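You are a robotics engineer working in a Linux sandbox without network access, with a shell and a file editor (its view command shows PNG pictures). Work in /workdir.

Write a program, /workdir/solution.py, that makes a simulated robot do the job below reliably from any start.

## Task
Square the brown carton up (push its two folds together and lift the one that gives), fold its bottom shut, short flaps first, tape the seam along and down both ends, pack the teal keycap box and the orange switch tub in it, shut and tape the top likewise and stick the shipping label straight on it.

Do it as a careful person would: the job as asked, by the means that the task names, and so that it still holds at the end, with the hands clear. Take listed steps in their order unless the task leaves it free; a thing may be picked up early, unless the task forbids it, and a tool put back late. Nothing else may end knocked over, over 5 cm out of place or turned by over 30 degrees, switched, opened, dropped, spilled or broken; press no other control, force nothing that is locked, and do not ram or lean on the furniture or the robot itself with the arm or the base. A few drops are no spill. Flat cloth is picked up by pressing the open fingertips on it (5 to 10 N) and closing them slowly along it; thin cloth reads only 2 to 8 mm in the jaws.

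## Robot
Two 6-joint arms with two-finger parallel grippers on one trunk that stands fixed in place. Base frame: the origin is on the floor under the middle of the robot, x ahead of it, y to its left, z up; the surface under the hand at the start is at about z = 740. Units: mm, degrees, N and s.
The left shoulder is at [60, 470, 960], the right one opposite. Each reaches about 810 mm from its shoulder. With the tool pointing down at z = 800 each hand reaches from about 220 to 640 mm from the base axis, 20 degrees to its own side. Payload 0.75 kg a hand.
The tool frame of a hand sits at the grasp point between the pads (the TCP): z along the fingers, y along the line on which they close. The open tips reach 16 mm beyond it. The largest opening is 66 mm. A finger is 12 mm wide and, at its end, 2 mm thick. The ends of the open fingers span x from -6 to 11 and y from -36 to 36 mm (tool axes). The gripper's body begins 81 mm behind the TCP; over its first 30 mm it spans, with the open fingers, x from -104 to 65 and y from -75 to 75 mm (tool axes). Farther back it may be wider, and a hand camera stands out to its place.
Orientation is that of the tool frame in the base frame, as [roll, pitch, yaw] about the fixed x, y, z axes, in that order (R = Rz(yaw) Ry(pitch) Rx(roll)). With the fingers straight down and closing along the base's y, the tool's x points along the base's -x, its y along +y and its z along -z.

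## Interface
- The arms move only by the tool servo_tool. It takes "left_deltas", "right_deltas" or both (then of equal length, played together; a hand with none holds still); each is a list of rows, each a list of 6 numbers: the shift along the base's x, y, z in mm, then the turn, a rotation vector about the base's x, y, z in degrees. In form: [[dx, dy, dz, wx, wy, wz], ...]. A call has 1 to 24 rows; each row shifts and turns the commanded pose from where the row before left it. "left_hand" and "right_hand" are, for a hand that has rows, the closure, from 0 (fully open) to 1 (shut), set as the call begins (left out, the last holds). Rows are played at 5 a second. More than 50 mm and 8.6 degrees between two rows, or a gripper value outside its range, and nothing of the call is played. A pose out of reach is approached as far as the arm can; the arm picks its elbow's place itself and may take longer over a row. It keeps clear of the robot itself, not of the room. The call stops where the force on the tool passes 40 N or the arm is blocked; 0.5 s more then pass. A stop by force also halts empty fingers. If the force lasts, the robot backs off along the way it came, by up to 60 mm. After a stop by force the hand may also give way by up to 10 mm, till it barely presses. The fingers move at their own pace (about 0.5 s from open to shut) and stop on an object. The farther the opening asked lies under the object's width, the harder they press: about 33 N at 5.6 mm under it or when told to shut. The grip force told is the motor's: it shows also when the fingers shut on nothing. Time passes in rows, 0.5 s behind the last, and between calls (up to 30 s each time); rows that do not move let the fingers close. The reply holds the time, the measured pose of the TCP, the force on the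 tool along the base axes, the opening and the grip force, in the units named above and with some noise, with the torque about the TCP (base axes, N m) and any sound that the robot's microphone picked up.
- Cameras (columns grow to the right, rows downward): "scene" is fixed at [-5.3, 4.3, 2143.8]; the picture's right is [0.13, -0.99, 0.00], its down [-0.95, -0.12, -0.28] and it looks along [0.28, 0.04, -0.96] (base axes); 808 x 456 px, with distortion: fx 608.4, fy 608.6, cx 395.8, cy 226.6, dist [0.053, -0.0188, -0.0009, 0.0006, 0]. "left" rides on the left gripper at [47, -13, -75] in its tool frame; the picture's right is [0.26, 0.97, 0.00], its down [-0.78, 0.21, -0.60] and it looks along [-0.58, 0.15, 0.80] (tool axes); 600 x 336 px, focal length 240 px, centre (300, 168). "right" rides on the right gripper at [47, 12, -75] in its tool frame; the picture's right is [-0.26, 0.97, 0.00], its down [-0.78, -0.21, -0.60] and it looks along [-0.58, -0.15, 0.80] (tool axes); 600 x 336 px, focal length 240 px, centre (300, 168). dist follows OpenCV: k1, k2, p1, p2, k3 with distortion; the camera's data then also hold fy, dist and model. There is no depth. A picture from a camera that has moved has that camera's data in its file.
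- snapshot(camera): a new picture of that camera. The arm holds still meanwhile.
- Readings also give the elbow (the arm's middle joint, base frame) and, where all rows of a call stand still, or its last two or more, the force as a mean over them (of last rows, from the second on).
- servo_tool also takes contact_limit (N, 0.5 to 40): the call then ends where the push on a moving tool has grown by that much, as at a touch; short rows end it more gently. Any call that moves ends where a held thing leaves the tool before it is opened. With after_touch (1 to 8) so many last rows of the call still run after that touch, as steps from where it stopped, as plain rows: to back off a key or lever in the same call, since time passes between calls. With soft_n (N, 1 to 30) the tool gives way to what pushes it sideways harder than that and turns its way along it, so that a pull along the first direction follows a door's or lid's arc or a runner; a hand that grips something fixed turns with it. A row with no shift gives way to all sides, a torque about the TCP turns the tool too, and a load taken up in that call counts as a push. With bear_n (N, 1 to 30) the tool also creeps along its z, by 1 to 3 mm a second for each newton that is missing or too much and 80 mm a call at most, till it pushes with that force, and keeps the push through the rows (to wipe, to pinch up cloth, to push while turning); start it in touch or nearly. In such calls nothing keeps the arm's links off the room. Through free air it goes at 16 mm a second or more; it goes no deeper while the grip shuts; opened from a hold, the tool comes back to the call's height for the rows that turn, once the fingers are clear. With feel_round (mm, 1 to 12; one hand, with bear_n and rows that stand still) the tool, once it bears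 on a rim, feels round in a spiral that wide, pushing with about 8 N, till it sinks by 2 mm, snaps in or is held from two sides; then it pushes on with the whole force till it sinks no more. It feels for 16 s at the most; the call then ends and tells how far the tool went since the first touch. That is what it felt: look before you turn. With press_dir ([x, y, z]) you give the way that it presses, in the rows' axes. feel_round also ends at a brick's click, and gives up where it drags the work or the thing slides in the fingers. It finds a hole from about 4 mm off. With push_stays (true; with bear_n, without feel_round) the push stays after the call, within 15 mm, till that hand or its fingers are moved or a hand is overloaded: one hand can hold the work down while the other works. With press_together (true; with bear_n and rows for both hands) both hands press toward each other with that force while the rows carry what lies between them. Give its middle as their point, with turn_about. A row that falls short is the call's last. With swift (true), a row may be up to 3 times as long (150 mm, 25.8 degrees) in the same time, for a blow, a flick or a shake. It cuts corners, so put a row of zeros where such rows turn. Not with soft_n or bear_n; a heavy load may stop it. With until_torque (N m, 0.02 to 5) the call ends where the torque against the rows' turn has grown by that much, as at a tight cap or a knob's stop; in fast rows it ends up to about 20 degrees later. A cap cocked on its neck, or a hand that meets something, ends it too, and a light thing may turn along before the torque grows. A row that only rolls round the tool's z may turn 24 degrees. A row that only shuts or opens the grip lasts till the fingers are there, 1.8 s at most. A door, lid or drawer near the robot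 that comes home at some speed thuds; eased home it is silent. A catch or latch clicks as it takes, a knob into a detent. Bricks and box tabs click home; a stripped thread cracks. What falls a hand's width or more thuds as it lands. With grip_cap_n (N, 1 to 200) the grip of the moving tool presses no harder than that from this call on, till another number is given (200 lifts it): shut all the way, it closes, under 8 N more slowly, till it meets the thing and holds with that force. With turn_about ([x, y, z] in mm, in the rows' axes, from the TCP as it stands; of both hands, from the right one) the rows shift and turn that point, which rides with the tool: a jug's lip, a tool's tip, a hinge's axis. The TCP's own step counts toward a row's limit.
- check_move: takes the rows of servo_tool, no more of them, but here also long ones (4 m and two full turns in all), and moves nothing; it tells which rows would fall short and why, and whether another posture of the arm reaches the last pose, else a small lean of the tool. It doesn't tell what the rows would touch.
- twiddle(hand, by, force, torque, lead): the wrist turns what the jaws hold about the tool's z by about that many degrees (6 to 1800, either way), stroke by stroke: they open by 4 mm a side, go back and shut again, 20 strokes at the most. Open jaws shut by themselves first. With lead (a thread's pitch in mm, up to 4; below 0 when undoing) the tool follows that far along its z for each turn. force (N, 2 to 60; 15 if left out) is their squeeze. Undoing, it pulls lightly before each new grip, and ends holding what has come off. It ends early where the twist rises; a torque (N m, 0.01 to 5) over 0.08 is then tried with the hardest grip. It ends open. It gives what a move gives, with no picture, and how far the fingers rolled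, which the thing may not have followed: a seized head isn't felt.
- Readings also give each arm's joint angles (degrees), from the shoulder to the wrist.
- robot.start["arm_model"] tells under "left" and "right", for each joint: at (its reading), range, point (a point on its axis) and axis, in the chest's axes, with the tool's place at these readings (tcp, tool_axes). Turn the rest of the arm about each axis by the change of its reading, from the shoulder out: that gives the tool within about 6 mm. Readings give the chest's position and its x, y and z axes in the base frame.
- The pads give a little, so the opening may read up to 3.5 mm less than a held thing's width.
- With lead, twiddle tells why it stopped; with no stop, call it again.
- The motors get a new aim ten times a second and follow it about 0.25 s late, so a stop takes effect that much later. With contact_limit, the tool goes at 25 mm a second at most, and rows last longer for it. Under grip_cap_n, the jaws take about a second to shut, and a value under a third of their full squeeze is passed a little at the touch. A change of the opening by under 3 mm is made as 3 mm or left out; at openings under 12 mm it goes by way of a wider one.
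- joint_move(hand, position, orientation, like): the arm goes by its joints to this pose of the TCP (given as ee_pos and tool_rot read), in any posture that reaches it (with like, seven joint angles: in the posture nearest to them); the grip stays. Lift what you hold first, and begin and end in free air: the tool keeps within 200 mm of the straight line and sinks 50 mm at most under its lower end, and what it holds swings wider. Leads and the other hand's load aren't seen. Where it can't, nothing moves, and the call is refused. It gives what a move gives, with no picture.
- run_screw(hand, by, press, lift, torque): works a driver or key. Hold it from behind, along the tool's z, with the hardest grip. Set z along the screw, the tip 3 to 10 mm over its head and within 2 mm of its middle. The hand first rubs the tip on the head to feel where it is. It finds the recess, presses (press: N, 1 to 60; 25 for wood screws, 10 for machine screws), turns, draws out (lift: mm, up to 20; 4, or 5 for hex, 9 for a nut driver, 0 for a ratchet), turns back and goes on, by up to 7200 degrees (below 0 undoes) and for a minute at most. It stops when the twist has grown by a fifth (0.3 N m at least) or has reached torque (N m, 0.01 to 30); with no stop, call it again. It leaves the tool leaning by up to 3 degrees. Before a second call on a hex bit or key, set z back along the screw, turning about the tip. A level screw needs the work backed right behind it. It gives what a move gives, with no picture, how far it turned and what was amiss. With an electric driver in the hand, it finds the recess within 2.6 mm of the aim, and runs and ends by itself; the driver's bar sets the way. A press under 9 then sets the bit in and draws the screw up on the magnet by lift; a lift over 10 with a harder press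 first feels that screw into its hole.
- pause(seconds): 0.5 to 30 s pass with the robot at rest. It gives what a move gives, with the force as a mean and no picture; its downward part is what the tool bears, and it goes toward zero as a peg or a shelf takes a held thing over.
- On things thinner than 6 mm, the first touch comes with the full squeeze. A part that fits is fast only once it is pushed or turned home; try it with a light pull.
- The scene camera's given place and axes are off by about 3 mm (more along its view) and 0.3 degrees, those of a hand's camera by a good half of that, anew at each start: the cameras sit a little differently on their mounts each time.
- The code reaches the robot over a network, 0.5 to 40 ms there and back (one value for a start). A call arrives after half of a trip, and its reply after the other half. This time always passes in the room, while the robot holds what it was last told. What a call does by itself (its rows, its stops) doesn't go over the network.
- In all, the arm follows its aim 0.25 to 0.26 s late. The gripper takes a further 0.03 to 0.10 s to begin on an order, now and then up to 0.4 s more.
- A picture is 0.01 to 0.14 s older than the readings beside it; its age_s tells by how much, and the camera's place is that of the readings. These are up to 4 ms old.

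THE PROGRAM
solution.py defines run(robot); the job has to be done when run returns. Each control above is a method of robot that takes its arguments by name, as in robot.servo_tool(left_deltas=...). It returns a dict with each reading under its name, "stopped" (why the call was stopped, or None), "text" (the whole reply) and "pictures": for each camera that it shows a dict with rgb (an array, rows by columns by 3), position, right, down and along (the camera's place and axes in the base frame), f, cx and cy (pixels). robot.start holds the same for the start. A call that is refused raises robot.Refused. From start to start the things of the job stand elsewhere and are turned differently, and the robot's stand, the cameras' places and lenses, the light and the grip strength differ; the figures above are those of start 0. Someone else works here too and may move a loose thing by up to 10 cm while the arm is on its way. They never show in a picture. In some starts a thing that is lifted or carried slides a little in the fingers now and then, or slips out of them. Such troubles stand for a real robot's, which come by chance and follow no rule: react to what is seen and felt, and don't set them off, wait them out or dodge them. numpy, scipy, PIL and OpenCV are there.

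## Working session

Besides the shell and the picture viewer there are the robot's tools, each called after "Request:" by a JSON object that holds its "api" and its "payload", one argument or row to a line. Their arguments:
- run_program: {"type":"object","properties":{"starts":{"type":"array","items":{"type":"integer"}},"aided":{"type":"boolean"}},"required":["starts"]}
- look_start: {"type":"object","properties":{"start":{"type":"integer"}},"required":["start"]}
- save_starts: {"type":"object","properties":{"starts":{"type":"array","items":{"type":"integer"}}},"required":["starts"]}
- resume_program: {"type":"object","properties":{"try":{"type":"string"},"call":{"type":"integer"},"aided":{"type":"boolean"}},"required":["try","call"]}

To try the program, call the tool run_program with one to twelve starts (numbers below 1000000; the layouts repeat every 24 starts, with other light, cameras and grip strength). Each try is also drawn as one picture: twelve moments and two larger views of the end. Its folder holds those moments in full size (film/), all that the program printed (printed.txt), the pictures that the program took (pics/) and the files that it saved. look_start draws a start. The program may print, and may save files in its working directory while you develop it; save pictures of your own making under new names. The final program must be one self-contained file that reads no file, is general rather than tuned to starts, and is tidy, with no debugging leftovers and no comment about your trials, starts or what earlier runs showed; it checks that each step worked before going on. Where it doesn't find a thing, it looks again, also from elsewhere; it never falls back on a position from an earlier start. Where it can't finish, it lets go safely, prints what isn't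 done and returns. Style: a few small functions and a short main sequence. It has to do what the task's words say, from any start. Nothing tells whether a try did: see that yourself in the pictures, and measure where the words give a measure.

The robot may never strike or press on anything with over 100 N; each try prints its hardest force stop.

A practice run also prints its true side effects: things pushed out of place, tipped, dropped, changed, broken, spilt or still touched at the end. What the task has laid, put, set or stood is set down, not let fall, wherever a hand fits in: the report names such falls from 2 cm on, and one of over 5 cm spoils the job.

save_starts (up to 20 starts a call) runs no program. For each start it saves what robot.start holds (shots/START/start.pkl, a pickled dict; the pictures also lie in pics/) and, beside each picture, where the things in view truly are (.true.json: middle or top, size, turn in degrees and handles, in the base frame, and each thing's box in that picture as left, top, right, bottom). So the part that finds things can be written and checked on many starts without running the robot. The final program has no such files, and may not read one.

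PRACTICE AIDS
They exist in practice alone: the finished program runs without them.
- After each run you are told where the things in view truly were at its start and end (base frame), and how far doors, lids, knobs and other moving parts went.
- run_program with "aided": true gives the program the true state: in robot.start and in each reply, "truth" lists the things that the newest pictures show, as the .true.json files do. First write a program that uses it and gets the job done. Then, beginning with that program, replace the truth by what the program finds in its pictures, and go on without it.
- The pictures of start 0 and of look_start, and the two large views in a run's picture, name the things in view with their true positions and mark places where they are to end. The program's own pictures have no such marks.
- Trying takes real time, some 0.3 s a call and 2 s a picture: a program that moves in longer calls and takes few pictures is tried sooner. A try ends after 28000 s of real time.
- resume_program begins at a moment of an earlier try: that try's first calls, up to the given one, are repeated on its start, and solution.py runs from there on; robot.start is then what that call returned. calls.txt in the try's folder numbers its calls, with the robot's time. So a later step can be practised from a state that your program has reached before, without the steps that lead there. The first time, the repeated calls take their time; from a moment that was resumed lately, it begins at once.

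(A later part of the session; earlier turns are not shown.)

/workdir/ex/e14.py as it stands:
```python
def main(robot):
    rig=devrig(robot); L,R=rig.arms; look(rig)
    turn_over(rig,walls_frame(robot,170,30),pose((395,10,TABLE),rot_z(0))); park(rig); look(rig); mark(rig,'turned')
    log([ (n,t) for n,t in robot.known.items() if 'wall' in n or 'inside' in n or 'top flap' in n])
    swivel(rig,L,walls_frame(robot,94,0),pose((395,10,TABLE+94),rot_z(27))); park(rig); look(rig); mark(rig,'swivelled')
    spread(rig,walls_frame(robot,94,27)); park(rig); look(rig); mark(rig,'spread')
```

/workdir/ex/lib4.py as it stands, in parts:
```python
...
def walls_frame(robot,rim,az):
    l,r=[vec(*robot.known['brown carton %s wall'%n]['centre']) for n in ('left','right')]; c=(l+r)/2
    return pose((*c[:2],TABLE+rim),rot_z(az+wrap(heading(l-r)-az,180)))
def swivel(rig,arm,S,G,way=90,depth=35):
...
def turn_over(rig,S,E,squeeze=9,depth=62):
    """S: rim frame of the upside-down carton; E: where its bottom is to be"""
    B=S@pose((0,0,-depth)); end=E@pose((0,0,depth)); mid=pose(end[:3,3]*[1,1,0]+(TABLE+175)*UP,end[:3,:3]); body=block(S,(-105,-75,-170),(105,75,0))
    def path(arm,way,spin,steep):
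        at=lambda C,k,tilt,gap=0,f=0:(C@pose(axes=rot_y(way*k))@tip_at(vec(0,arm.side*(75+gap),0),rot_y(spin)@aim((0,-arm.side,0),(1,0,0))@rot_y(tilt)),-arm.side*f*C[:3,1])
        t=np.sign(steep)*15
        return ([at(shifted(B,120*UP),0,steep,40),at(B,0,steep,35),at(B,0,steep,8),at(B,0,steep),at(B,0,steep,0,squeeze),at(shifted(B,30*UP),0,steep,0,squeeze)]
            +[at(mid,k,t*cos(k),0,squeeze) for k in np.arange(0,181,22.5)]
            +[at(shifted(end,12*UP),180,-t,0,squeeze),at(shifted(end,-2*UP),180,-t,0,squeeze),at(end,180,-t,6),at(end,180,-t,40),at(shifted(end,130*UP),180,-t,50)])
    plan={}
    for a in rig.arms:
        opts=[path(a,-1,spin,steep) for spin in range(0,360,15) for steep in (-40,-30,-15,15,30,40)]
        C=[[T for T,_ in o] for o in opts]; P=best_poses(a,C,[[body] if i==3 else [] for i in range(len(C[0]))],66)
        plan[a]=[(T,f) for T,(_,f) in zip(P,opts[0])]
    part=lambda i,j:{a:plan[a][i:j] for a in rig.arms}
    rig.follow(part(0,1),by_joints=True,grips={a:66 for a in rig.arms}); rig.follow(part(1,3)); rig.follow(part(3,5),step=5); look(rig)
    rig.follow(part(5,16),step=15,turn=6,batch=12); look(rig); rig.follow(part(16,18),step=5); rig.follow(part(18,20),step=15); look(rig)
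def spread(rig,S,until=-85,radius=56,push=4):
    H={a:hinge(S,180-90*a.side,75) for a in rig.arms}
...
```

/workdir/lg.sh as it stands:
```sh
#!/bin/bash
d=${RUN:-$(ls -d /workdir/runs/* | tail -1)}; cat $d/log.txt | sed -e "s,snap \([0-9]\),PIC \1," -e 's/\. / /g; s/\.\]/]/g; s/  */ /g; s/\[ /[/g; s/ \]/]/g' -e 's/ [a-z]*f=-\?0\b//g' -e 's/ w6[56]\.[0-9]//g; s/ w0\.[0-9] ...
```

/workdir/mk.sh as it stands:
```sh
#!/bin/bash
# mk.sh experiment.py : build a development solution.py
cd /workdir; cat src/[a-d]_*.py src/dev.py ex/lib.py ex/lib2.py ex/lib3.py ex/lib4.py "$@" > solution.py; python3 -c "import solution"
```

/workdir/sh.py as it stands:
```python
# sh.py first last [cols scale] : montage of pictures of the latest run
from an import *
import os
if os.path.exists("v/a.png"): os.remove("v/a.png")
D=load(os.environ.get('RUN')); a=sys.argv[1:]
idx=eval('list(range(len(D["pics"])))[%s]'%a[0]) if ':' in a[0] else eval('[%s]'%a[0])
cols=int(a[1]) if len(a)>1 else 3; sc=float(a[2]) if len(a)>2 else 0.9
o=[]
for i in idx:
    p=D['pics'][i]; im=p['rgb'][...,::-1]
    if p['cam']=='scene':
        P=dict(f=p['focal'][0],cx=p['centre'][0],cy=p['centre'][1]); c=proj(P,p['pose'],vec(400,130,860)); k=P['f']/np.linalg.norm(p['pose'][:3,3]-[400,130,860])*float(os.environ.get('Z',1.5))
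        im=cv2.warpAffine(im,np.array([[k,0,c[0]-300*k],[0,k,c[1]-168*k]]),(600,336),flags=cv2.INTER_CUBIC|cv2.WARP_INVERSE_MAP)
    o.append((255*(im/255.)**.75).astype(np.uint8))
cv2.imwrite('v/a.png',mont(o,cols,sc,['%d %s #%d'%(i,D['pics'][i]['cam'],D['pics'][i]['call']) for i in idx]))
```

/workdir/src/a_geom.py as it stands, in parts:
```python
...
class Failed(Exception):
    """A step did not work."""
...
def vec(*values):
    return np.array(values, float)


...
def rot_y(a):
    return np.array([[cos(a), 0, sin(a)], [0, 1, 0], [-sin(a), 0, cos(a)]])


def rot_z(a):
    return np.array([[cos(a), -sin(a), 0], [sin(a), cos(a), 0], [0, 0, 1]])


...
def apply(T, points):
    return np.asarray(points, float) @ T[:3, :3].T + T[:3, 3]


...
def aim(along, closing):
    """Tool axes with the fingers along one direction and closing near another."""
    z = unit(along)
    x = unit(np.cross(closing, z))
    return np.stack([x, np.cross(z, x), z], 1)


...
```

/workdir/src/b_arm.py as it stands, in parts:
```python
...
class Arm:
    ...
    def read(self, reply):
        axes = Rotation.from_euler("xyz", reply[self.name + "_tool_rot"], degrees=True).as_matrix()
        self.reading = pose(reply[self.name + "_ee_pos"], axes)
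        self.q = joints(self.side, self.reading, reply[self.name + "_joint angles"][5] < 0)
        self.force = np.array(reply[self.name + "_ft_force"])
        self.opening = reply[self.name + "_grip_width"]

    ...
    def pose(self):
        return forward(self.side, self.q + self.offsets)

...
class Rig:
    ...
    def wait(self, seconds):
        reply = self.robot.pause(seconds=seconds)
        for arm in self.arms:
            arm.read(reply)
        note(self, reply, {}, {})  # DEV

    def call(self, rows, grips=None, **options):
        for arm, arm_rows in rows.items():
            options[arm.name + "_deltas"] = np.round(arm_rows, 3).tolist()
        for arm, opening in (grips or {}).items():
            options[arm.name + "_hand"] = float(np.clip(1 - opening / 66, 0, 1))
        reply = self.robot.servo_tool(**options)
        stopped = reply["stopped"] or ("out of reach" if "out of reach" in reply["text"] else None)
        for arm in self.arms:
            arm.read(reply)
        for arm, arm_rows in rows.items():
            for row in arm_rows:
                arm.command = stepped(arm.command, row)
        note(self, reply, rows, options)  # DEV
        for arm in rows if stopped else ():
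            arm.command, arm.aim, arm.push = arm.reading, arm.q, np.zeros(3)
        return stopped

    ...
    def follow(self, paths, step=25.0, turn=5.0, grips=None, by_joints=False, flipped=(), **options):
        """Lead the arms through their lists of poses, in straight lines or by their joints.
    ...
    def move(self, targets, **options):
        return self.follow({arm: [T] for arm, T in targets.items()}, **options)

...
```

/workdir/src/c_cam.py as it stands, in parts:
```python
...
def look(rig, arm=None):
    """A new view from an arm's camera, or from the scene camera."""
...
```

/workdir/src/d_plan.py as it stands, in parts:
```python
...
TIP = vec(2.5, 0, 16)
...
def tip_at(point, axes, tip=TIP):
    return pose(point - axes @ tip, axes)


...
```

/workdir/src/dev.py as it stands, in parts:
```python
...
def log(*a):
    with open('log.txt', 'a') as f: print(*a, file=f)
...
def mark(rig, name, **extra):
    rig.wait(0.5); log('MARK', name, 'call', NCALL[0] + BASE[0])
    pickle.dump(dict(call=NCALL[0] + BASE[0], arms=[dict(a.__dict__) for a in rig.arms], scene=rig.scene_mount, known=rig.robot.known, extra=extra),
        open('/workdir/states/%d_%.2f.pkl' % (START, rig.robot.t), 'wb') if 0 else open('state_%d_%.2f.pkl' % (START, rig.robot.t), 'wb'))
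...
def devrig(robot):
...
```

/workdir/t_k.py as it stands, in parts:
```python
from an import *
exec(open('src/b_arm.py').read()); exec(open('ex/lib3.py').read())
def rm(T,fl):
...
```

```bash
cd /workdir && W=190 ./lg.sh | grep -v PIC; Z=1.5 python3 sh.py 1: 4 0.7
```

```text
plan left 16 gap 31 [33 3 122 75 44 110] [0.04, -0.83, -0.56]
plan right 14 gap 29 [27 42 56 50 94 96] [-0.48, 0.62, -0.62]
#3 n10 l p[337 132 974] e[-1 2 -1 0 0 0] F[2 1 3] | r p[447 -104 980] e[-2 0 4 1 0 1] F[-10 -6 -1] | I[393 13 901] y-154 bbf=88 fbf=88 rbf=89 
#4 n7 l p[352 102 855] e[-1 2 0 0 0 -1] F[-4 3 2] | r p[435 -72 859] e[1 2 3 1 0 0] F[-10 -6 1] | I[392 17 901] y-154 bbf=88 fbf=88 rbf=89 
#5 n5 l p[355 99 851] e[0 6 -4 1 0 0] F[-8 14 3] | r p[440 -73 857] e[9 -5 1 0 0 -1] F[2 -13 1] | I[392 14 901] y-155 bbf=88 fbf=88 rbf=89 
#7 n12 l p[394 103 916] e[-5 3 97 18 164 39] F[7 6 -3] | r p[403 -86 920] e[6 -6 100 -5 165 -42] F[8 -7 -1] | I[373 9 913] y-178 bbf=88 fbf=88 rbf=89 
#8 n12 l p[389 93 939] e[-9 -6 119 -4 100 16] F[-8 13 22] w64.2 | r p[382 -65 947] e[-15 14 127 8 100 -13] F[-16 -14 24] w63.5 | I[390 13 901] y-179 fbf=88 bbf=88 rbf=89 btf=-3 
#9 n12 l p[393 92 944] e[-5 -8 125 -4 33 0] F[-5 9 13] w63.6 | r p[392 -68 944] e[-5 12 124 4 32 1] F[-3 -7 10] w63.8 | I[440 12 901] y-174 fbf=88 bbf=88 rbf=89 btf=-2 
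#10 n12 l p[385 81 935] e[-14 -19 115 -6 -4 -3] F[6 -4 -1] | r p[394 -66 927] e[-2 13 107 5 -4 1] F[4 2 0] | STOP stopped in row 10 (left hand): the force on the tool passed its limit at 41 
#12 n24 l p[391 81 932] e[-8 -25 124 -9 -7 -3] F[0 0 1] w61.9 | r p[403 -66 925] e[6 20 117 8 -8 1] F[2 1 0] | STOP stopped in row 15 (left hand): the force on the tool passed its limit at 4
#13 n18 l p[390 87 929] e[-8 -63 -9 -11 -10 -4] F[1 1 0] w58.3 | r p[398 -72 923] e[2 58 -16 10 -11 2] F[-1 -1 1] | STOP stopped in row 7 (left hand): the force on the tool passed its limit 
#16 n4 l p[309 450 1052] e[-1 2 9 1 -1 -1] F[6 -1 3] w58.7 | r p[279 -567 1017] e[2 4 11 0 -1 1] F[4 -1 2] | I[460 5 901] y-173 
#18 n0 I[460 5 901] y-173 
MARK turned call 280
[('brown carton inside', {'name': 'brown carton inside', 'top': [460.0, 5.0, 901.0], 'size': [198.0, 138.0], 'yaw': -173.0}), ('brown carton back wall', {'name': 'brown carton back wall', 'c
plan left 18 gap 176 [49 31 68 -0 81 75] [0.0, 0.0, -1.0]
#19 n20 l p[385 91 956] e[-2 1 13 1 -1 -1] F[-6 9 -2] w49.8 | I[460 5 901] y-173 fbf=88 rbf=89 bbf=88 btf=-1 
#20 n5 l p[388 75 922] e[2 -15 49 -3 -4 -2] F[-3 0 27] w49.6 | I[462 -11 900] y-173 fbf=88 rbf=89 bbf=88 btf=5 
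#21 n1 l p[394 78 925] e[8 -12 52 -4 -4 -1] F[-2 4 29] | I[459 10 902] y-173 fbf=88 rbf=89 bbf=88 
#22 n4 l p[388 77 926] e[26 2 53 -3 -5 0] F[10 -6 25] | I[454 10 905] y-172 fbf=88 rbf=89 bbf=88 
#23 n1 l p[382 75 923] e[20 0 50 -3 -5 0] F[7 -4 22] w40.1 | I[458 -9 901] y-172 fbf=88 rbf=89 bbf=88 btf=3 
#24 n3 l p[363 74 955] e[1 -1 12 1 -1 -1] F[0 0 -3] w40.1 | I[450 -3 901] y-170 fbf=88 rbf=89 bbf=88 
#25 n13 l p[310 450 1051] e[0 2 8 1 -1 -1] F[5 -1 3] w40.1 | r p[277 -568 1016] e[0 4 10 0 -1 1] F[2 -1 0] | I[450 -3 901] y-170 
#27 n0 I[450 -3 901] y-170 
MARK swivelled call 289
plan left 18 gap 26 [42 24 93 31 47 24] [-0.0, -0.5, -0.87]
plan right 19 gap 23 [41 35 73 28 55 -2] [0.0, 0.5, -0.87]
#29 n6 l p[389 74 965] e[-1 0 11 0 -1 0] F[-6 6 -2] | r p[441 -34 971] e[-2 3 17 1 -1 0] F[-8 -7 -1] | I[450 -3 901] y-170 bbf=88 fbf=88 rbf=89 
#30 n3 l p[389 73 916] e[-1 -1 12 0 -1 0] F[1 -1 2] | r p[442 -31 926] e[-1 6 22 1 -1 1] F[1 1 8] | I[450 -2 901] y-170 bbf=88 rbf=89 fbf=88 
#31 n5 l p[375 104 911] e[20 -34 54 0 -1 -1] F[7 -6 -1] | r p[456 -57 926] e[-23 44 68 1 -1 1] F[5 8 2] | I[457 -19 901] y-168 bbf=88 rbf=89 fbf=88 btf=2 
#32 n5 l p[362 128 893] e[7 -11 37 1 -1 0] F[4 -4 -3] | r p[459 -65 925] e[-20 36 68 3 -2 2] F[-2 7 17] | I[455 -23 901] y-166 bbf=88 rbf=89 fbf=88 btf=1 
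#33 n5 l p[354 139 871] e[-1 1 14 1 -1 -1] F[-1 0 2] | r p[460 -64 924] e[-19 37 67 5 -2 3] F[-10 1 33] | I[456 -22 901] y-166 bbf=88 rbf=89 fbf=88 btf=1 
#34 n1 l p[354 140 866] e[-1 1 9 1 -1 -1] F[2 -1 4] | r p[463 -64 924] e[-16 38 67 6 -3 3] F[-9 0 36] | I[459 -21 901] y-166 bbf=88 rbf=89 fbf=88 btf=1 
#36 n6 l p[371 112 911] e[0 2 8 1 -1 -1] F[0 1 -5] | r p[464 -70 928] e[1 3 25 1 -2 0] F[-6 -4 -3] | I[457 -25 901] y-164 bbf=88 rbf=89 fbf=88 btf=1 
#37 n3 l p[370 111 972] e[-1 1 9 0 -1 -1] F[0 1 -4] | r p[464 -71 978] e[0 2 15 1 -1 0] F[1 0 -4] | I[457 -25 901] y-164 bbf=88 rbf=89 fbf=88 btf=1 
#38 n18 l p[309 447 1052] e[-1 -1 9 1 -1 -1] F[5 -2 2] | r p[279 -567 1017] e[1 5 11 0 -1 1] F[4 -2 2] | I[457 -25 901] y-164 
#40 n0 C[436 49 861] y-164 t90 
MARK spread call 302
```

View /workdir/v/a.png

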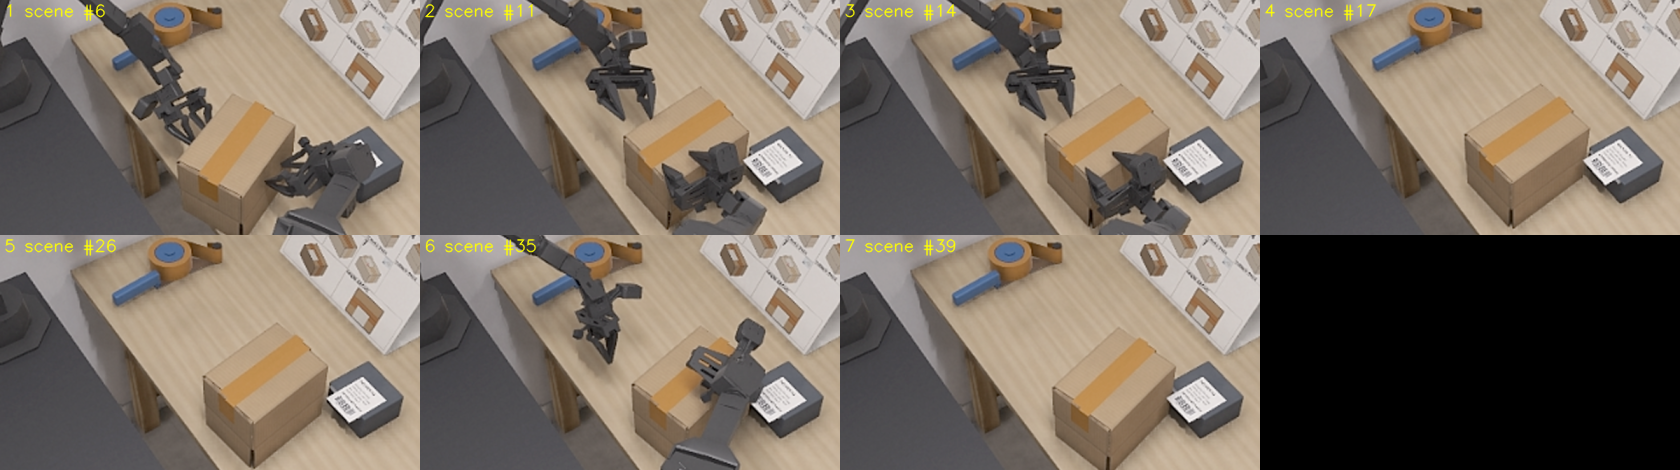

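```bash
cd /workdir && python3 - <<'E'
s=open('ex/lib4.py').read()
s=s.replace("rig.follow(part(5,16),step=15,turn=6,batch=12); look(rig);","""
    for i in range(5,16):
        rig.follow(part(i,i+1),step=15,turn=6); log('   gap',np.linalg.norm(apply(rig.left.pose,TIP)-apply(rig.right.pose,TIP)).round(1))
        if i in (5,6,8,10,12): look(rig)
        if i==6 and rig.robot.known['brown carton inside']['top'][2]<940: raise Failed('slid')
    look(rig);""").replace("step=5); look(rig)\n    \n","step=5); look(rig)\n")
open('ex/lib4.py','w').write(s)
s=open('src/b_arm.py').read()
s=s.replace("""        for arm in rows if stopped else ():""","""        if stopped and 'force on' in stopped: raise Failed(stopped)  # DEV
        for arm in rows if stopped else ():""")
open('src/b_arm.py','w').write(s)
E
sed -i 's/rot_z(0))); park/rot_z(0)),squeeze=14); park/' ex/e14.py; ./mk.sh ex/e14.py
```

```text
(no output)
```

Request:
{"api": "resume_program", "payload": {
  "try": "044_start9",
  "call": 262,
  "aided": true
}}

```text
start 9: the program ran to its end; ended at 455 s after 10 calls; force stops 0; side effects: parcel is still touched; parcel back is still touched; picture: runs/046_start9/film.png
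truly, at the start (base frame, mm): teal keycap box middle [364.0, -174.0, 756.0], turned 49.0 degrees; brown carton inside top [472.0, 248.0, 818.0], turned -95.0 degrees; orange switch tub middle [513.0, -202.0, 771.0], turned -179.0 degrees; shipping label middle [604.0, -105.0, 815.0], turned -90.0 degrees; brown carton right bottom flap middle [417.0, 72.0, 744.0], turned to -0.0 degrees (shut 90.0, open 0.0); brown carton back bottom flap middle [415.0, 103.0, 751.0], turned to 0.0 degrees (shut 90.0, open 0.0); brown carton front bottom flap middle [428.0, 252.0, 742.0], turned to 0.0 degrees (shut 90.0, open 0.0); brown carton left bottom flap middle [434.0, 282.0, 748.0], turned to 0.0 degrees (shut 90.0, open 0.0); brown carton back wall middle [499.0, 96.0, 751.0], turned to 178.0 degrees (shut 90.0, open 0.0); label feeder middle [637.0, -105.0, 777.0], turned -90.0 degrees; brown carton left wall middle [514.0, 275.0, 748.0], turned to 2.0 degrees (shut 90.0, open 0.0); brown carton back top flap middle [583.0, 89.0, 751.0], turned to 0.0 degrees (shut 90.0, open 0.0); brown carton front top flap middle [595.0, 238.0, 742.0], turned to 0.0 degrees (shut 90.0, open 0.0); brown carton left top flap middle [593.0, 269.0, 748.0], turned to 0.0 degrees (shut 90.0, open 0.0)
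truly, at the end (base frame, mm): brown carton middle [372.0, 85.0, 869.0], turned -178.0 degrees; teal keycap box middle [447.0, -341.0, 756.0], turned 0.0 degrees; brown carton inside top [374.0, 11.0, 913.0], turned -178.0 degrees; orange switch tub middle [500.0, -419.0, 771.0], turned -179.0 degrees; shipping label middle [604.0, -105.0, 815.0], turned -90.0 degrees; brown carton back wall middle [370.0, -68.0, 879.0], turned to 92.6 degrees (shut 90.0, open 0.0); brown carton front bottom flap middle [373.0, 50.0, 918.0], turned to 88.0 degrees (shut 90.0, open 0.0); brown carton back bottom flap middle [369.0, -27.0, 923.0], turned to 88.2 degrees (shut 90.0, open 0.0); brown carton back top flap middle [371.0, -74.0, 795.0], turned to 0.0 degrees (shut 90.0, open 0.0); brown carton front top flap middle [373.0, 80.0, 785.0], turned to -0.0 degrees (shut 90.0, open 0.0); brown carton left wall middle [478.0, 11.0, 874.0], turned to 87.4 degrees (shut 90.0, open 0.0); brown carton right bottom flap middle [302.0, 8.0, 916.0], turned to 89.7 degrees (shut 90.0, open 0.0); brown carton right wall middle [264.0, 5.0, 873.0], turned to 87.4 degrees (shut 90.0, open 0.0); brown carton left top flap middle [478.0, 6.0, 794.0], turned to 0.0 degrees (shut 90.0, open 0.0); brown carton right top flap middle [265.0, 0.0, 794.0], turned to -0.0 degrees (shut 90.0, open 0.0); label feeder middle [637.0, -105.0, 777.0], turned -90.0 degrees
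truly, parts that move: brown carton right bottom flap turns from 90 (shut) to 0 (open) degrees: -0 at the start, -0 to 89.7 on the way, 89.7 at the end; brown carton back bottom flap turns from 90 (shut) to 0 (open) degrees: 0 at the start, 0 to 88.3 on the way, 88.2 at the end; brown carton front bottom flap turns from 90 (shut) to 0 (open) degrees: 0 at the start, 0 to 88 on the way, 88 at the end; brown carton left bottom flap turns from 90 (shut) to 0 (open) degrees: 0 at the start, 0 to 0 on the way, 0 at the end; brown carton back wall turns from 90 (shut) to 0 (open) degrees: 178 at the start, 92.6 to 178 on the way, 92.6 at the end; brown carton left wall turns from 90 (shut) to 0 (open) degrees: 2 at the start, 2 to 87.4 on the way, 87.4 at the end; brown carton back top flap turns from 90 (shut) to 0 (open) degrees: 0 at the start, 0 to 0 on the way, 0 at the end; brown carton front top flap turns from 90 (shut) to 0 (open) degrees: 0 at the start, 0 to 1.3 on the way, -0 at the end
```

```bash
cd /workdir && W=170 ./lg.sh | grep -v PIC; Z=1.5 python3 sh.py 1: 4 0.7
```

```text
plan left 16 gap 31 [33 3 122 75 44 110] [0.04, -0.83, -0.56]
plan right 14 gap 29 [27 42 56 50 94 96] [-0.48, 0.62, -0.62]
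#3 n10 l p[337 131 974] e[-1 2 -1 0 0 0] F[2 1 3] | r p[447 -103 979] e[-2 1 3 1 0 1] F[-10 -6 -1] | C[360 82 861] y-154 t90 bbf=88 fbf=88 rbf=89 lw=87 ftf=1 
#4 n7 l p[351 102 854] e[-1 2 -1 0 0 -1] F[-4 3 2] | r p[435 -72 859] e[1 3 3 1 0 0] F[-10 -6 1] | C[358 86 861] y-154 t90 bbf=88 ftf=1 fbf=88 rbf=89 lw=87 
#5 n6 l p[355 99 851] e[-1 6 -5 1 0 -1] F[-11 18 2] | r p[440 -72 858] e[9 -5 2 0 0 -1] F[6 -16 1] | C[359 84 861] y-155 t90 bbf=88 fbf=88 rbf=89 lw=87 
#7 n3 l p[353 99 880] e[-2 6 -5 1 0 0] F[-8 15 -6] | r p[437 -73 888] e[6 -5 1 0 0 0] F[7 -15 -4] | C[359 84 861] y-154 t89 bbf=88 fbf=88 rbf=89 lw=87 
 gap 163.8
#9 n7 l p[394 103 912] e[-2 2 -5 1 1 0] F[-7 18 1] | r p[402 -84 919] e[7 -3 3 0 0 -1] F[7 -12 -3] | C[372 85 869] y-178 t86 fbf=88 bbf=88 lw=87 rbf=89 
 gap 155.9
FAILED slid
```

View /workdir/v/a.png

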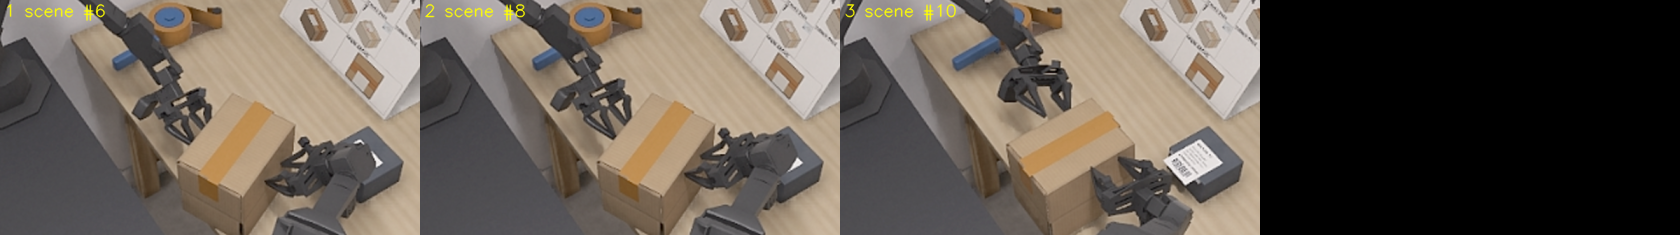

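```bash
cd /workdir && cat > ex/e15.py <<'E'
def main(robot):
    rig=devrig(robot); L,R=rig.arms; look(rig)
    S=walls_frame(robot,170,30); G=pose((395,10,910),rot_z(0))
    def at(S,tilt,gap=0,f=0,z=0,spin=0,depth=62):
        return {a:(S@tip_at(vec(0,a.side*(77+gap),z-depth),rot_y(spin+(180 if a is L else 0))@aim((0,-a.side,0),(1,0,0))@rot_y(-tilt)),-a.side*f*S[:3,1]) for a in rig.arms}
    rig.move(at(S,35,40,z=100,spin=20),by_joints=True,grips={L:66,R:66}); rig.move(at(S,35,20,spin=20)); rig.move(at(S,35,0,5,spin=20),step=8)
    rig.move(at(G,35,0,5,spin=20),step=8); rig.move(at(G,35,15,spin=20)); mark(rig,'square')
    for tilt,spin in ((0,0),(0,30),(15,30),(30,30),(15,0)):
        look(rig); S=walls_frame(robot,170,0); log('TILT',tilt,spin)
        rig.move(at(S,tilt,15,spin=spin)); rig.move(at(S,tilt,0,10,spin=spin),step=8); rig.move(at(S,tilt,0,10,25,spin=spin),step=8); rig.wait(2)
        rig.move(at(S,tilt,0,10,0,spin=spin),step=8); rig.move(at(S,tilt,15,spin=spin))
E
./mk.sh ex/e15.py
```

```text
(no output)
```

Request:
{"api": "resume_program", "payload": {
  "try": "044_start9",
  "call": 262,
  "aided": true
}}

```text
start 9: the program ran to its end; ended at 456 s after 10 calls; force stops 1, the hardest at 40 N; side effects: none; picture: runs/047_start9/film.png
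truly, at the start (base frame, mm): teal keycap box middle [364.0, -174.0, 756.0], turned 49.0 degrees; brown carton inside top [472.0, 248.0, 818.0], turned -95.0 degrees; orange switch tub middle [513.0, -202.0, 771.0], turned -179.0 degrees; shipping label middle [604.0, -105.0, 815.0], turned -90.0 degrees; brown carton right bottom flap middle [417.0, 72.0, 744.0], turned to -0.0 degrees (shut 90.0, open 0.0); brown carton back bottom flap middle [415.0, 103.0, 751.0], turned to 0.0 degrees (shut 90.0, open 0.0); brown carton front bottom flap middle [428.0, 252.0, 742.0], turned to 0.0 degrees (shut 90.0, open 0.0); brown carton left bottom flap middle [434.0, 282.0, 748.0], turned to 0.0 degrees (shut 90.0, open 0.0); brown carton back wall middle [499.0, 96.0, 751.0], turned to 178.0 degrees (shut 90.0, open 0.0); label feeder middle [637.0, -105.0, 777.0], turned -90.0 degrees; brown carton left wall middle [514.0, 275.0, 748.0], turned to 2.0 degrees (shut 90.0, open 0.0); brown carton back top flap middle [583.0, 89.0, 751.0], turned to 0.0 degrees (shut 90.0, open 0.0); brown carton front top flap middle [595.0, 238.0, 742.0], turned to 0.0 degrees (shut 90.0, open 0.0); brown carton left top flap middle [593.0, 269.0, 748.0], turned to 0.0 degrees (shut 90.0, open 0.0)
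truly, at the end (base frame, mm): brown carton middle [372.0, 89.0, 861.0], turned 180.0 degrees; teal keycap box middle [447.0, -341.0, 756.0], turned 0.0 degrees; brown carton inside top [371.0, 13.0, 901.0], turned 180.0 degrees; orange switch tub middle [500.0, -419.0, 771.0], turned -179.0 degrees; shipping label middle [604.0, -105.0, 815.0], turned -90.0 degrees; brown carton back wall middle [365.0, -64.0, 861.0], turned to 92.6 degrees (shut 90.0, open 0.0); brown carton back top flap middle [365.0, -64.0, 778.0], turned to 0.0 degrees (shut 90.0, open 0.0); brown carton front top flap middle [372.0, 89.0, 778.0], turned to 0.7 degrees (shut 90.0, open 0.0); brown carton back bottom flap middle [365.0, -26.0, 908.0], turned to 88.2 degrees (shut 90.0, open 0.0); brown carton front bottom flap middle [372.0, 51.0, 908.0], turned to 88.0 degrees (shut 90.0, open 0.0); brown carton left bottom flap middle [437.0, 14.0, 903.0], turned to 89.6 degrees (shut 90.0, open 0.0); brown carton right bottom flap middle [299.0, 11.0, 903.0], turned to 89.7 degrees (shut 90.0, open 0.0); brown carton left wall middle [475.0, 12.0, 861.0], turned to 87.4 degrees (shut 90.0, open 0.0); brown carton right wall middle [261.0, 13.0, 861.0], turned to 87.4 degrees (shut 90.0, open 0.0); brown carton left top flap middle [475.0, 12.0, 782.0], turned to 0.0 degrees (shut 90.0, open 0.0); brown carton right top flap middle [261.0, 13.0, 782.0], turned to -0.0 degrees (shut 90.0, open 0.0)
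truly, parts that move: brown carton right bottom flap turns from 90 (shut) to 0 (open) degrees: -0 at the start, -0 to 89.7 on the way, 89.7 at the end; brown carton back bottom flap turns from 90 (shut) to 0 (open) degrees: 0 at the start, 0 to 88.3 on the way, 88.2 at the end; brown carton front bottom flap turns from 90 (shut) to 0 (open) degrees: 0 at the start, 0 to 88 on the way, 88 at the end; brown carton left bottom flap turns from 90 (shut) to 0 (open) degrees: 0 at the start, 0 to 89.6 on the way, 89.6 at the end; brown carton back wall turns from 90 (shut) to 0 (open) degrees: 178 at the start, 92.6 to 178 on the way, 92.6 at the end; brown carton left wall turns from 90 (shut) to 0 (open) degrees: 2 at the start, 2 to 87.4 on the way, 87.4 at the end; brown carton back top flap turns from 90 (shut) to 0 (open) degrees: 0 at the start, 0 to 0 on the way, 0 at the end; brown carton front top flap turns from 90 (shut) to 0 (open) degrees: 0 at the start, 0 to 1.3 on the way, 0.7 at the end
```

```bash
cd /workdir && W=130 ./lg.sh | grep -v PIC | sed 's/ [fbrl][bt]f=[0-9]*//g'; Z=1.2 python3 sh.py 1: 4 0.7
```

```text
#3 n9 l p[334 132 954] e[-1 1 -1 0 0 0] F[2 1 3] | r p[449 -105 957] e[-1 1 2 1 0 0] F[-10 -5 0] | C[360 82 861] y-154 t90 
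#4 n5 l p[343 115 855] e[-1 2 0 0 0 0] F[-4 3 3] | r p[443 -86 858] e[2 2 3 1 0 0] F[2 1 2] | C[360 82 861] y-154 t90
#5 n3 l p[353 102 851] e[0 7 -4 1 0 0] F[-9 13 2] | r p[435 -72 855] e[2 -2 0 0 0 0] F[-8 -13 2] | C[357 86 861] y-154 t90 
#6 n7 l p[398 106 855] e[0 4 0 0 0 0] F[-6 10 2] | r p[402 -85 854] e[4 -4 -1 0 0 0] F[9 -3 -4] | C[372 90 861] y180 t90 bb
#7 n1 l p[397 119 856] e[0 3 1 0 0 0] F[7 -4 -4] | r p[400 -96 855] e[3 0 0 1 0 0] F[6 4 -5] | C[372 89 861] y180 t90
#8 n0 C[372 89 861] y180 t90 lw=87 
MARK square call 270
TILT 0 0
#10 n9 l p[372 123 851] e[3 2 5 2 1 -1] F[-2 -1 1] | r p[375 -96 849] e[8 -1 3 -2 1 0] F[0 1 0] | STOP stopped in row 9 (right han
FAILED stopped in row 9 (right hand): the force on the tool passed its limit at 40 N (the readings are from after the stop); the c
```

```bash
cd /workdir && cat > ex/e15.py <<'E'
def main(robot):
    rig=devrig(robot); L,R=rig.arms; look(rig)
    def at(S,tilt,gap=0,f=0,z=0,spin=0,depth=40):
        return {a:(S@tip_at(vec(0,a.side*(77+gap),z-depth),rot_y(spin+(180 if a is L else 0))@aim((0,-a.side,0),(1,0,0))@rot_y(-tilt)),-a.side*f*S[:3,1]) for a in rig.arms}
    for tilt,spin in ((15,30),(0,30),(8,30),(0,0),(30,30)):
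        look(rig); S=walls_frame(robot,170,0); log('TILT',tilt,spin)
        rig.move(at(S,tilt,15,spin=spin)); rig.move(at(S,tilt,0,10,spin=spin),step=8); rig.move(at(S,tilt,0,10,20,spin=spin),step=8); rig.wait(2)
        rig.move(at(S,tilt,0,10,0,spin=spin),step=8); rig.move(at(S,tilt,15,spin=spin))
E
./mk.sh ex/e15.py
```

```text
(no output)
```

Request:
{"api": "resume_program", "payload": {
  "try": "047_start9",
  "call": 270,
  "aided": true
}}

```text
start 9: the program ran to its end; ended at 498 s after 36 calls; force stops 0; side effects: none; picture: runs/048_start9/film.png
truly, at the start (base frame, mm): teal keycap box middle [364.0, -174.0, 756.0], turned 49.0 degrees; brown carton inside top [472.0, 248.0, 818.0], turned -95.0 degrees; orange switch tub middle [513.0, -202.0, 771.0], turned -179.0 degrees; shipping label middle [604.0, -105.0, 815.0], turned -90.0 degrees; brown carton right bottom flap middle [417.0, 72.0, 744.0], turned to -0.0 degrees (shut 90.0, open 0.0); brown carton back bottom flap middle [415.0, 103.0, 751.0], turned to 0.0 degrees (shut 90.0, open 0.0); brown carton front bottom flap middle [428.0, 252.0, 742.0], turned to 0.0 degrees (shut 90.0, open 0.0); brown carton left bottom flap middle [434.0, 282.0, 748.0], turned to 0.0 degrees (shut 90.0, open 0.0); brown carton back wall middle [499.0, 96.0, 751.0], turned to 178.0 degrees (shut 90.0, open 0.0); label feeder middle [637.0, -105.0, 777.0], turned -90.0 degrees; brown carton left wall middle [514.0, 275.0, 748.0], turned to 2.0 degrees (shut 90.0, open 0.0); brown carton back top flap middle [583.0, 89.0, 751.0], turned to 0.0 degrees (shut 90.0, open 0.0); brown carton front top flap middle [595.0, 238.0, 742.0], turned to 0.0 degrees (shut 90.0, open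 0.0); brown carton left top flap middle [593.0, 269.0, 748.0], turned to 0.0 degrees (shut 90.0, open 0.0)
truly, at the end (base frame, mm): brown carton middle [385.0, 105.0, 861.0], turned 179.0 degrees; teal keycap box middle [447.0, -341.0, 756.0], turned 0.0 degrees; brown carton inside top [383.0, 28.0, 901.0], turned 179.0 degrees; orange switch tub middle [500.0, -419.0, 771.0], turned -179.0 degrees; shipping label middle [604.0, -105.0, 815.0], turned -90.0 degrees; brown carton back wall middle [375.0, -48.0, 861.0], turned to 92.6 degrees (shut 90.0, open 0.0); brown carton back bottom flap middle [376.0, -10.0, 908.0], turned to 88.0 degrees (shut 90.0, open 0.0); brown carton front bottom flap middle [384.0, 67.0, 908.0], turned to 88.0 degrees (shut 90.0, open 0.0); brown carton front top flap middle [385.0, 105.0, 778.0], turned to 0.2 degrees (shut 90.0, open 0.0); brown carton back top flap middle [375.0, -49.0, 778.0], turned to -0.6 degrees (shut 90.0, open 0.0); brown carton left bottom flap middle [449.0, 28.0, 903.0], turned to 89.6 degrees (shut 90.0, open 0.0); brown carton right bottom flap middle [311.0, 28.0, 903.0], turned to 89.6 degrees (shut 90.0, open 0.0); brown carton left wall middle [487.0, 26.0, 861.0], turned to 87.4 degrees (shut 90.0, open 0.0); brown carton right wall middle [273.0, 31.0, 861.0], turned to 87.4 degrees (shut 90.0, open 0.0); brown carton left top flap middle [487.0, 26.0, 782.0], turned to 0.0 degrees (shut 90.0, open 0.0); brown carton right top flap middle [273.0, 31.0, 782.0], turned to -0.0 degrees (shut 90.0, open 0.0)
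truly, parts that move: brown carton right bottom flap turns from 90 (shut) to 0 (open) degrees: -0 at the start, -0 to 89.7 on the way, 89.6 at the end; brown carton back bottom flap turns from 90 (shut) to 0 (open) degrees: 0 at the start, 0 to 88.3 on the way, 88 at the end; brown carton front bottom flap turns from 90 (shut) to 0 (open) degrees: 0 at the start, 0 to 88 on the way, 88 at the end; brown carton left bottom flap turns from 90 (shut) to 0 (open) degrees: 0 at the start, 0 to 89.7 on the way, 89.6 at the end; brown carton back wall turns from 90 (shut) to 0 (open) degrees: 178 at the start, 92.6 to 178 on the way, 92.6 at the end; brown carton left wall turns from 90 (shut) to 0 (open) degrees: 2 at the start, 2 to 87.4 on the way, 87.4 at the end; brown carton back top flap turns from 90 (shut) to 0 (open) degrees: 0 at the start, -1.1 to 0.7 on the way, -0.6 at the end; brown carton front top flap turns from 90 (shut) to 0 (open) degrees: 0 at the start, 0 to 1.3 on the way, 0.2 at the end
```

```bash
cd /workdir && W=150 ./lg.sh | grep -v PIC | sed 's/ [fbrl][bt]f=[0-9]*//g' | grep -A4 TILT | cut -c1-125
```

```text
TILT 15 30
#3 n5 l p[368 121 873] e[-1 1 2 0 0 0] F[2 -2 2] | r p[371 -97 873] e[3 -1 1 0 -1 0] F[2 1 3] | C[372 89 861] y180 t90 lw=
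#4 n3 l p[369 108 872] e[0 2 1 0 0 0] F[-7 18 6] | r p[370 -82 874] e[2 -1 2 1 0 0] F[-6 -18 7] | C[378 93 861] y180 t90 l
#5 n3 l p[370 108 890] e[1 2 -1 0 0 0] F[7 5 -6] | r p[371 -81 891] e[3 -1 -1 1 -1 0] F[7 -6 -6] | C[379 93 879] y179 t90 
#6 n0 C[378 93 879] y179 t90 lw=87 
--
TILT 0 30
#10 n4 l p[370 127 869] e[0 3 1 0 0 0] F[3 0 2] | r p[372 -93 870] e[4 -1 2 0 0 0] F[2 1 2] | C[375 93 861] y179 t90 lw=87
#11 n3 l p[369 110 869] e[-1 1 1 0 0 0] F[-6 15 6] | r p[369 -76 869] e[0 1 2 1 -1 0] F[-6 -16 5] | C[381 96 861] y179 t90
#12 n3 l p[369 110 886] e[-1 1 -2 0 1 0] F[6 5 -7] | r p[368 -77 886] e[0 0 -2 0 0 0] F[5 -6 -6] | C[381 96 878] y179 t90 
#13 n0 C[380 96 878] y179 t90 lw=87 
--
TILT 8 30
#17 n2 l p[371 129 870] e[-2 2 0 0 0 -1] F[-2 0 -5] | r p[373 -90 871] e[2 -1 1 0 0 0] F[-2 -1 -5] | C[377 95 861] y179 t90
#18 n3 l p[371 115 871] e[-2 3 1 0 0 0] F[-6 16 4] | r p[374 -73 875] e[3 1 5 1 -1 0] F[-6 -16 6] | C[382 100 862] y179 t90
#19 n3 l p[372 114 888] e[-1 2 -1 0 0 0] F[6 7 -7] | r p[373 -75 889] e[1 0 -1 0 0 0] F[6 -7 -6] | C[383 100 879] y178 t92
#20 n0 C[383 100 879] y178 t92 lw=87 
--
TILT 0 0
#24 n7 l p[376 132 868] e[-3 1 1 0 0 -1] F[-2 -1 3] | r p[377 -87 868] e[1 -2 0 0 0 0] F[-4 -3 4] | C[382 99 861] y179 t90
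#25 n3 l p[377 117 869] e[-2 1 2 0 0 0] F[-7 15 4] | r p[376 -70 870] e[0 1 3 1 0 0] F[-5 -15 6] | C[388 103 861] y179 t90
#26 n3 l p[377 116 886] e[-1 1 -1 0 0 0] F[5 7 -7] | r p[376 -70 887] e[0 1 -1 0 0 0] F[6 -6 -7] | C[388 103 878] y179 t90
#27 n0 C[388 103 878] y179 t90 lw=87 
--
TILT 30 30
#31 n9 l p[384 134 875] e[-1 2 0 0 0 0] F[-2 1 -3] | r p[386 -83 878] e[5 -1 3 1 -1 0] F[-3 -2 -4] | C[385 102 861] y179 t90
#32 n3 l p[384 122 874] e[-1 5 -1 1 0 0] F[-6 16 3] | r p[383 -69 876] e[2 -2 1 0 0 0] F[-7 -17 2] | C[385 106 861] y179 t90
#33 n3 l p[384 122 892] e[-1 5 -3 1 0 0] F[-1 14 -5] | r p[385 -69 895] e[3 -1 0 0 0 0] F[0 -11 -5] | C[385 106 861] y179 t90
#34 n0 C[385 106 861] y179 t90 lw=87 
```

```bash
cd /workdir && python3 - <<'E'
s=open('ex/lib4.py').read()
s=s.replace("t=np.sign(steep)*15","t=steep").replace("for steep in (-40,-30,-15,15,30,40)","for steep in (-12,12)")
a=s.index("    for i in range(5,16):"); b=s.index("look(rig); rig.follow(part(16,18)")
s=s[:a]+"    rig.follow(part(5,16),step=15,turn=6,batch=12); "+s[b:]
s=s.replace("""    l,r=[vec(*robot.known['brown carton %s wall'%n]['centre']) for n in ('left','right')]; c=(l+r)/2
""","""    l,r=[vec(*robot.known['brown carton %s wall'%n]['centre']) for n in ('left','right')]; c=(l+r)/2; log('walls',l,r)
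""")
open('ex/lib4.py','w').write(s)
E
sed -i 's/walls_frame(robot,170,30),pose((395,10,TABLE),rot_z(0)),squeeze=14/walls_frame(robot,170,0),pose((385,10,TABLE),rot_z(0)),squeeze=11/' ex/e14.py; ./mk.sh ex/e14.py
```

```text
(no output)
```

Request:
{"api": "resume_program", "payload": {
  "try": "047_start9",
  "call": 270,
  "aided": true
}}

```text
start 9: the program ran to its end; ended at 521 s after 38 calls; force stops 0; side effects: none; picture: runs/049_start9/film.png
truly, at the start (base frame, mm): teal keycap box middle [364.0, -174.0, 756.0], turned 49.0 degrees; brown carton inside top [472.0, 248.0, 818.0], turned -95.0 degrees; orange switch tub middle [513.0, -202.0, 771.0], turned -179.0 degrees; shipping label middle [604.0, -105.0, 815.0], turned -90.0 degrees; brown carton right bottom flap middle [417.0, 72.0, 744.0], turned to -0.0 degrees (shut 90.0, open 0.0); brown carton back bottom flap middle [415.0, 103.0, 751.0], turned to 0.0 degrees (shut 90.0, open 0.0); brown carton front bottom flap middle [428.0, 252.0, 742.0], turned to 0.0 degrees (shut 90.0, open 0.0); brown carton left bottom flap middle [434.0, 282.0, 748.0], turned to 0.0 degrees (shut 90.0, open 0.0); brown carton back wall middle [499.0, 96.0, 751.0], turned to 178.0 degrees (shut 90.0, open 0.0); label feeder middle [637.0, -105.0, 777.0], turned -90.0 degrees; brown carton left wall middle [514.0, 275.0, 748.0], turned to 2.0 degrees (shut 90.0, open 0.0); brown carton back top flap middle [583.0, 89.0, 751.0], turned to 0.0 degrees (shut 90.0, open 0.0); brown carton front top flap middle [595.0, 238.0, 742.0], turned to 0.0 degrees (shut 90.0, open 0.0); brown carton left top flap middle [593.0, 269.0, 748.0], turned to 0.0 degrees (shut 90.0, open 0.0)
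truly, at the end (base frame, mm): brown carton middle [359.0, 80.0, 787.0], turned 26.0 degrees; teal keycap box middle [447.0, -341.0, 756.0], turned 0.0 degrees; brown carton inside top [393.0, 10.0, 750.0], turned 26.0 degrees; orange switch tub middle [500.0, -419.0, 771.0], turned -179.0 degrees; shipping label middle [604.0, -105.0, 815.0], turned -90.0 degrees; sticker roll middle [416.0, -500.0, 752.0], turned 90.0 degrees; blue tape gun middle [480.0, 499.0, 769.0], turned 6.0 degrees; brown carton front top flap middle [347.0, 104.0, 862.0], turned to -39.2 degrees (shut 90.0, open 0.0); teal t-shirt middle [600.0, -755.0, 742.0], its own corners (two of the hem, then the upper outer ends) [[331.0, -586.0, 742.0], [350.0, -950.0, 743.0], [741.0, -1022.0, 743.0], [712.0, -474.0, 743.0]], the middle of its top edge [824.0, -743.0, 742.0], 100% lying open
truly, parts that move: brown carton right bottom flap turns from 90 (shut) to 0 (open) degrees: -0 at the start, -0 to 89.7 on the way, 89.6 at the end; brown carton back bottom flap turns from 90 (shut) to 0 (open) degrees: 0 at the start, 0 to 88.2 on the way, 88.1 at the end; brown carton front bottom flap turns from 90 (shut) to 0 (open) degrees: 0 at the start, 0 to 88 on the way, 88 at the end; brown carton left bottom flap turns from 90 (shut) to 0 (open) degrees: 0 at the start, 0 to 89.6 on the way, 89.6 at the end; brown carton back wall turns from 90 (shut) to 0 (open) degrees: 178 at the start, 92.6 to 178 on the way, 92.6 at the end; brown carton left wall turns from 90 (shut) to 0 (open) degrees: 2 at the start, 2 to 87.4 on the way, 87.4 at the end; brown carton back top flap turns from 90 (shut) to 0 (open) degrees: 0 at the start, -77.7 to 0.3 on the way, -38 at the end; brown carton front top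 flap turns from 90 (shut) to 0 (open) degrees: 0 at the start, -79.1 to 3 on the way, -39.2 at the end
```

```bash
cd /workdir && W=170 ./lg.sh | grep -v PIC | sed 's/ [fbrl]bf=[0-9]*//g'; Z=1.3 python3 sh.py 1: 4 0.7
```

```text
walls [475 12 861] [261 13 861]
plan left 14 gap 19 [22 19 119 94 72 74] [-0.11, -0.98, -0.18]
plan right 14 gap 19 [25 20 117 97 69 74] [-0.1, 0.98, -0.18]
#2 n6 l p[367 145 969] e[-2 1 0 0 0 -1] F[7 -4 -3] | r p[369 -119 968] e[1 0 -1 1 -1 0] F[6 3 -3] | C[372 89 861] y180 t90 lw=87 
#3 n7 l p[366 113 849] e[-3 2 1 0 0 -1] F[-5 4 4] | r p[371 -87 849] e[3 0 1 0 0 0] F[-4 -3 4] | C[372 89 861] y180 t90 lw=87 
#4 n5 l p[369 107 850] e[0 3 1 0 0 0] F[-7 19 7] | r p[374 -82 850] e[6 -3 1 1 0 -1] F[-5 -19 5] | C[374 92 861] y179 t90 lw=87 
#6 n12 l p[385 104 913] e[-3 4 94 7 144 29] F[6 8 -4] | r p[390 -84 914] e[2 -4 95 -6 144 -28] F[7 -9 -4] | C[383 90 927] y179 t91 lw=87 
#7 n12 l p[387 104 914] e[-1 4 95 -3 79 10] F[-5 15 2] | r p[391 -82 916] e[3 -2 97 4 78 -10] F[-5 -15 4] | C[370 90 919] y5 t91 lw=87 
#8 n12 l p[390 105 918] e[2 5 99 0 12 1] F[9 9 -5] | r p[388 -80 918] e[0 0 99 0 11 0] F[5 -9 -5] | C[377 92 902] y1 t89 lw=87 
#9 n9 l p[390 105 819] e[2 5 0 1 0 0] F[-5 18 4] | r p[387 -81 820] e[-1 -1 1 0 0 0] F[-6 -17 4] | C[379 91 800] y1 t88 lw=87 
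#11 n6 l p[386 108 807] e[-2 1 0 0 0 0] F[4 -3 -6] | r p[388 -86 807] e[0 1 0 0 0 0] F[5 4 -7] | C[377 91 787] y1 t88 lw=87 
#12 n12 l p[385 151 936] e[-3 1 -1 1 0 0] F[6 -3 -5] | r p[390 -130 936] e[2 0 -1 0 0 0] F[6 3 -4] | C[377 91 787] y1 t88 lw=87 
#16 n0 C[377 91 787] y1 t88 
MARK turned call 286
[('brown carton inside', {'name': 'brown carton inside', 'top': [333.0, 12.0, 910.0], 'size': [198.0, 138.0], 'yaw': 5.0}), ('brown carton back wall', {'name': 'brown car
walls [275 12 790] [489 17 790]
plan left 18 gap 176 [50 30 69 -0 81 51] [0.0, 0.0, -1.0]
#17 n20 l p[380 90 944] e[0 2 1 1 0 0] F[-6 9 -2] w50.0 | C[377 91 787] y1 t88 lw=87 
#18 n5 l p[381 89 876] e[1 2 3 0 -1 0] F[2 -1 3] w50.0 | C[377 91 787] y1 t88 lw=87 
#19 n1 l p[381 90 874] e[0 2 1 0 -1 0] F[-1 2 2] w2.5 | C[377 92 787] y1 t88 ftf=1 lw=87 
#20 n8 l p[362 79 874] e[0 4 1 1 0 0] F[-3 6 -2] w2.3 | C[359 80 788] y26 t88 ftf=1 lw=87 
#21 n1 l p[362 78 874] e[0 3 1 0 0 0] F[-2 2 -1] w40.3 | C[359 80 787] y26 t88 ftf=1 lw=87 
#22 n3 l p[361 79 944] e[-1 3 1 0 0 0] F[-1 1 -4] w40.3 | C[359 80 787] y26 t88 ftf=1 lw=87 
#23 n13 l p[309 450 1041] e[-2 2 -2 1 0 0] F[5 -1 3] w40.3 | r p[276 -569 1003] e[-2 2 -3 0 0 0] F[2 0 1] | C[359 80 787] y26 t88 ftf=1 
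#25 n0 C[359 80 787] y26 t88 ftf=1 
MARK swivelled call 295
walls [299 -34 790] [491 59 790]
plan left 18 gap 27 [44 22 95 31 45 25] [-0.0, -0.5, -0.87]
plan right 19 gap 30 [40 36 72 31 62 13] [-0.13, 0.48, -0.87]
#27 n5 l p[372 72 954] e[-1 2 0 0 0 0] F[-6 6 -1] | r p[422 -42 956] e[-2 2 2 1 0 0] F[-9 -7 -1] | C[359 80 787] y26 t88 ftf=1 lw=87 
#28 n3 l p[374 69 913] e[1 -1 9 -1 -1 0] F[1 -1 11] | r p[422 -41 912] e[-2 3 8 1 0 0] F[2 2 7] | C[359 80 787] y26 t88 ftf=3 lw=87 
#29 n5 l p[360 97 907] e[19 -39 51 -1 -1 0] F[6 -9 2] | r p[432 -63 910] e[-24 47 53 1 0 1] F[7 10 1] | C[359 80 787] y26 t88 btf=-18 ftf=-21 lw=87 
#30 n5 l p[348 121 890] e[7 -15 34 0 0 0] F[6 -9 1] | r p[446 -90 896] e[-10 20 39 1 0 1] F[-1 4 4] | C[360 78 792] y26 t91 btf=-34 ftf=-52 lw=87 
#31 n5 l p[342 134 867] e[1 -2 10 0 0 0] F[1 -3 6] | r p[456 -105 870] e[0 5 13 1 -1 0] F[0 0 8] | C[359 80 788] y26 t89 btf=-69 ftf=-73 lw=87 
#32 n1 l p[341 136 861] e[0 0 4 0 0 0] F[2 -3 7] | r p[457 -106 863] e[1 4 6 1 0 0] F[-1 1 7] | C[359 80 788] y26 t89 btf=-77 ftf=-79 lw=87 
#34 n6 l p[355 111 902] e[0 4 0 0 0 0] F[0 2 -4] | r p[442 -80 905] e[1 1 2 0 0 0] F[0 0 -4] | C[359 80 787] y26 t88 btf=-38 ftf=-39 lw=87 
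#35 n3 l p[354 110 962] e[-2 3 -1 0 0 0] F[0 0 -4] | r p[441 -81 965] e[0 0 2 0 0 0] F[1 1 -3] | C[359 80 787] y26 t88 btf=-38 ftf=-39 lw=87 
#36 n17 l p[308 450 1042] e[-3 2 -1 1 0 0] F[5 -1 3] | r p[281 -570 1003] e[3 1 -3 0 0 0] F[5 -3 1] | C[359 80 787] y26 t88 ftf=-39 
#38 n0 C[359 80 787] y26 t88 ftf=-39 
MARK spread call 308
```

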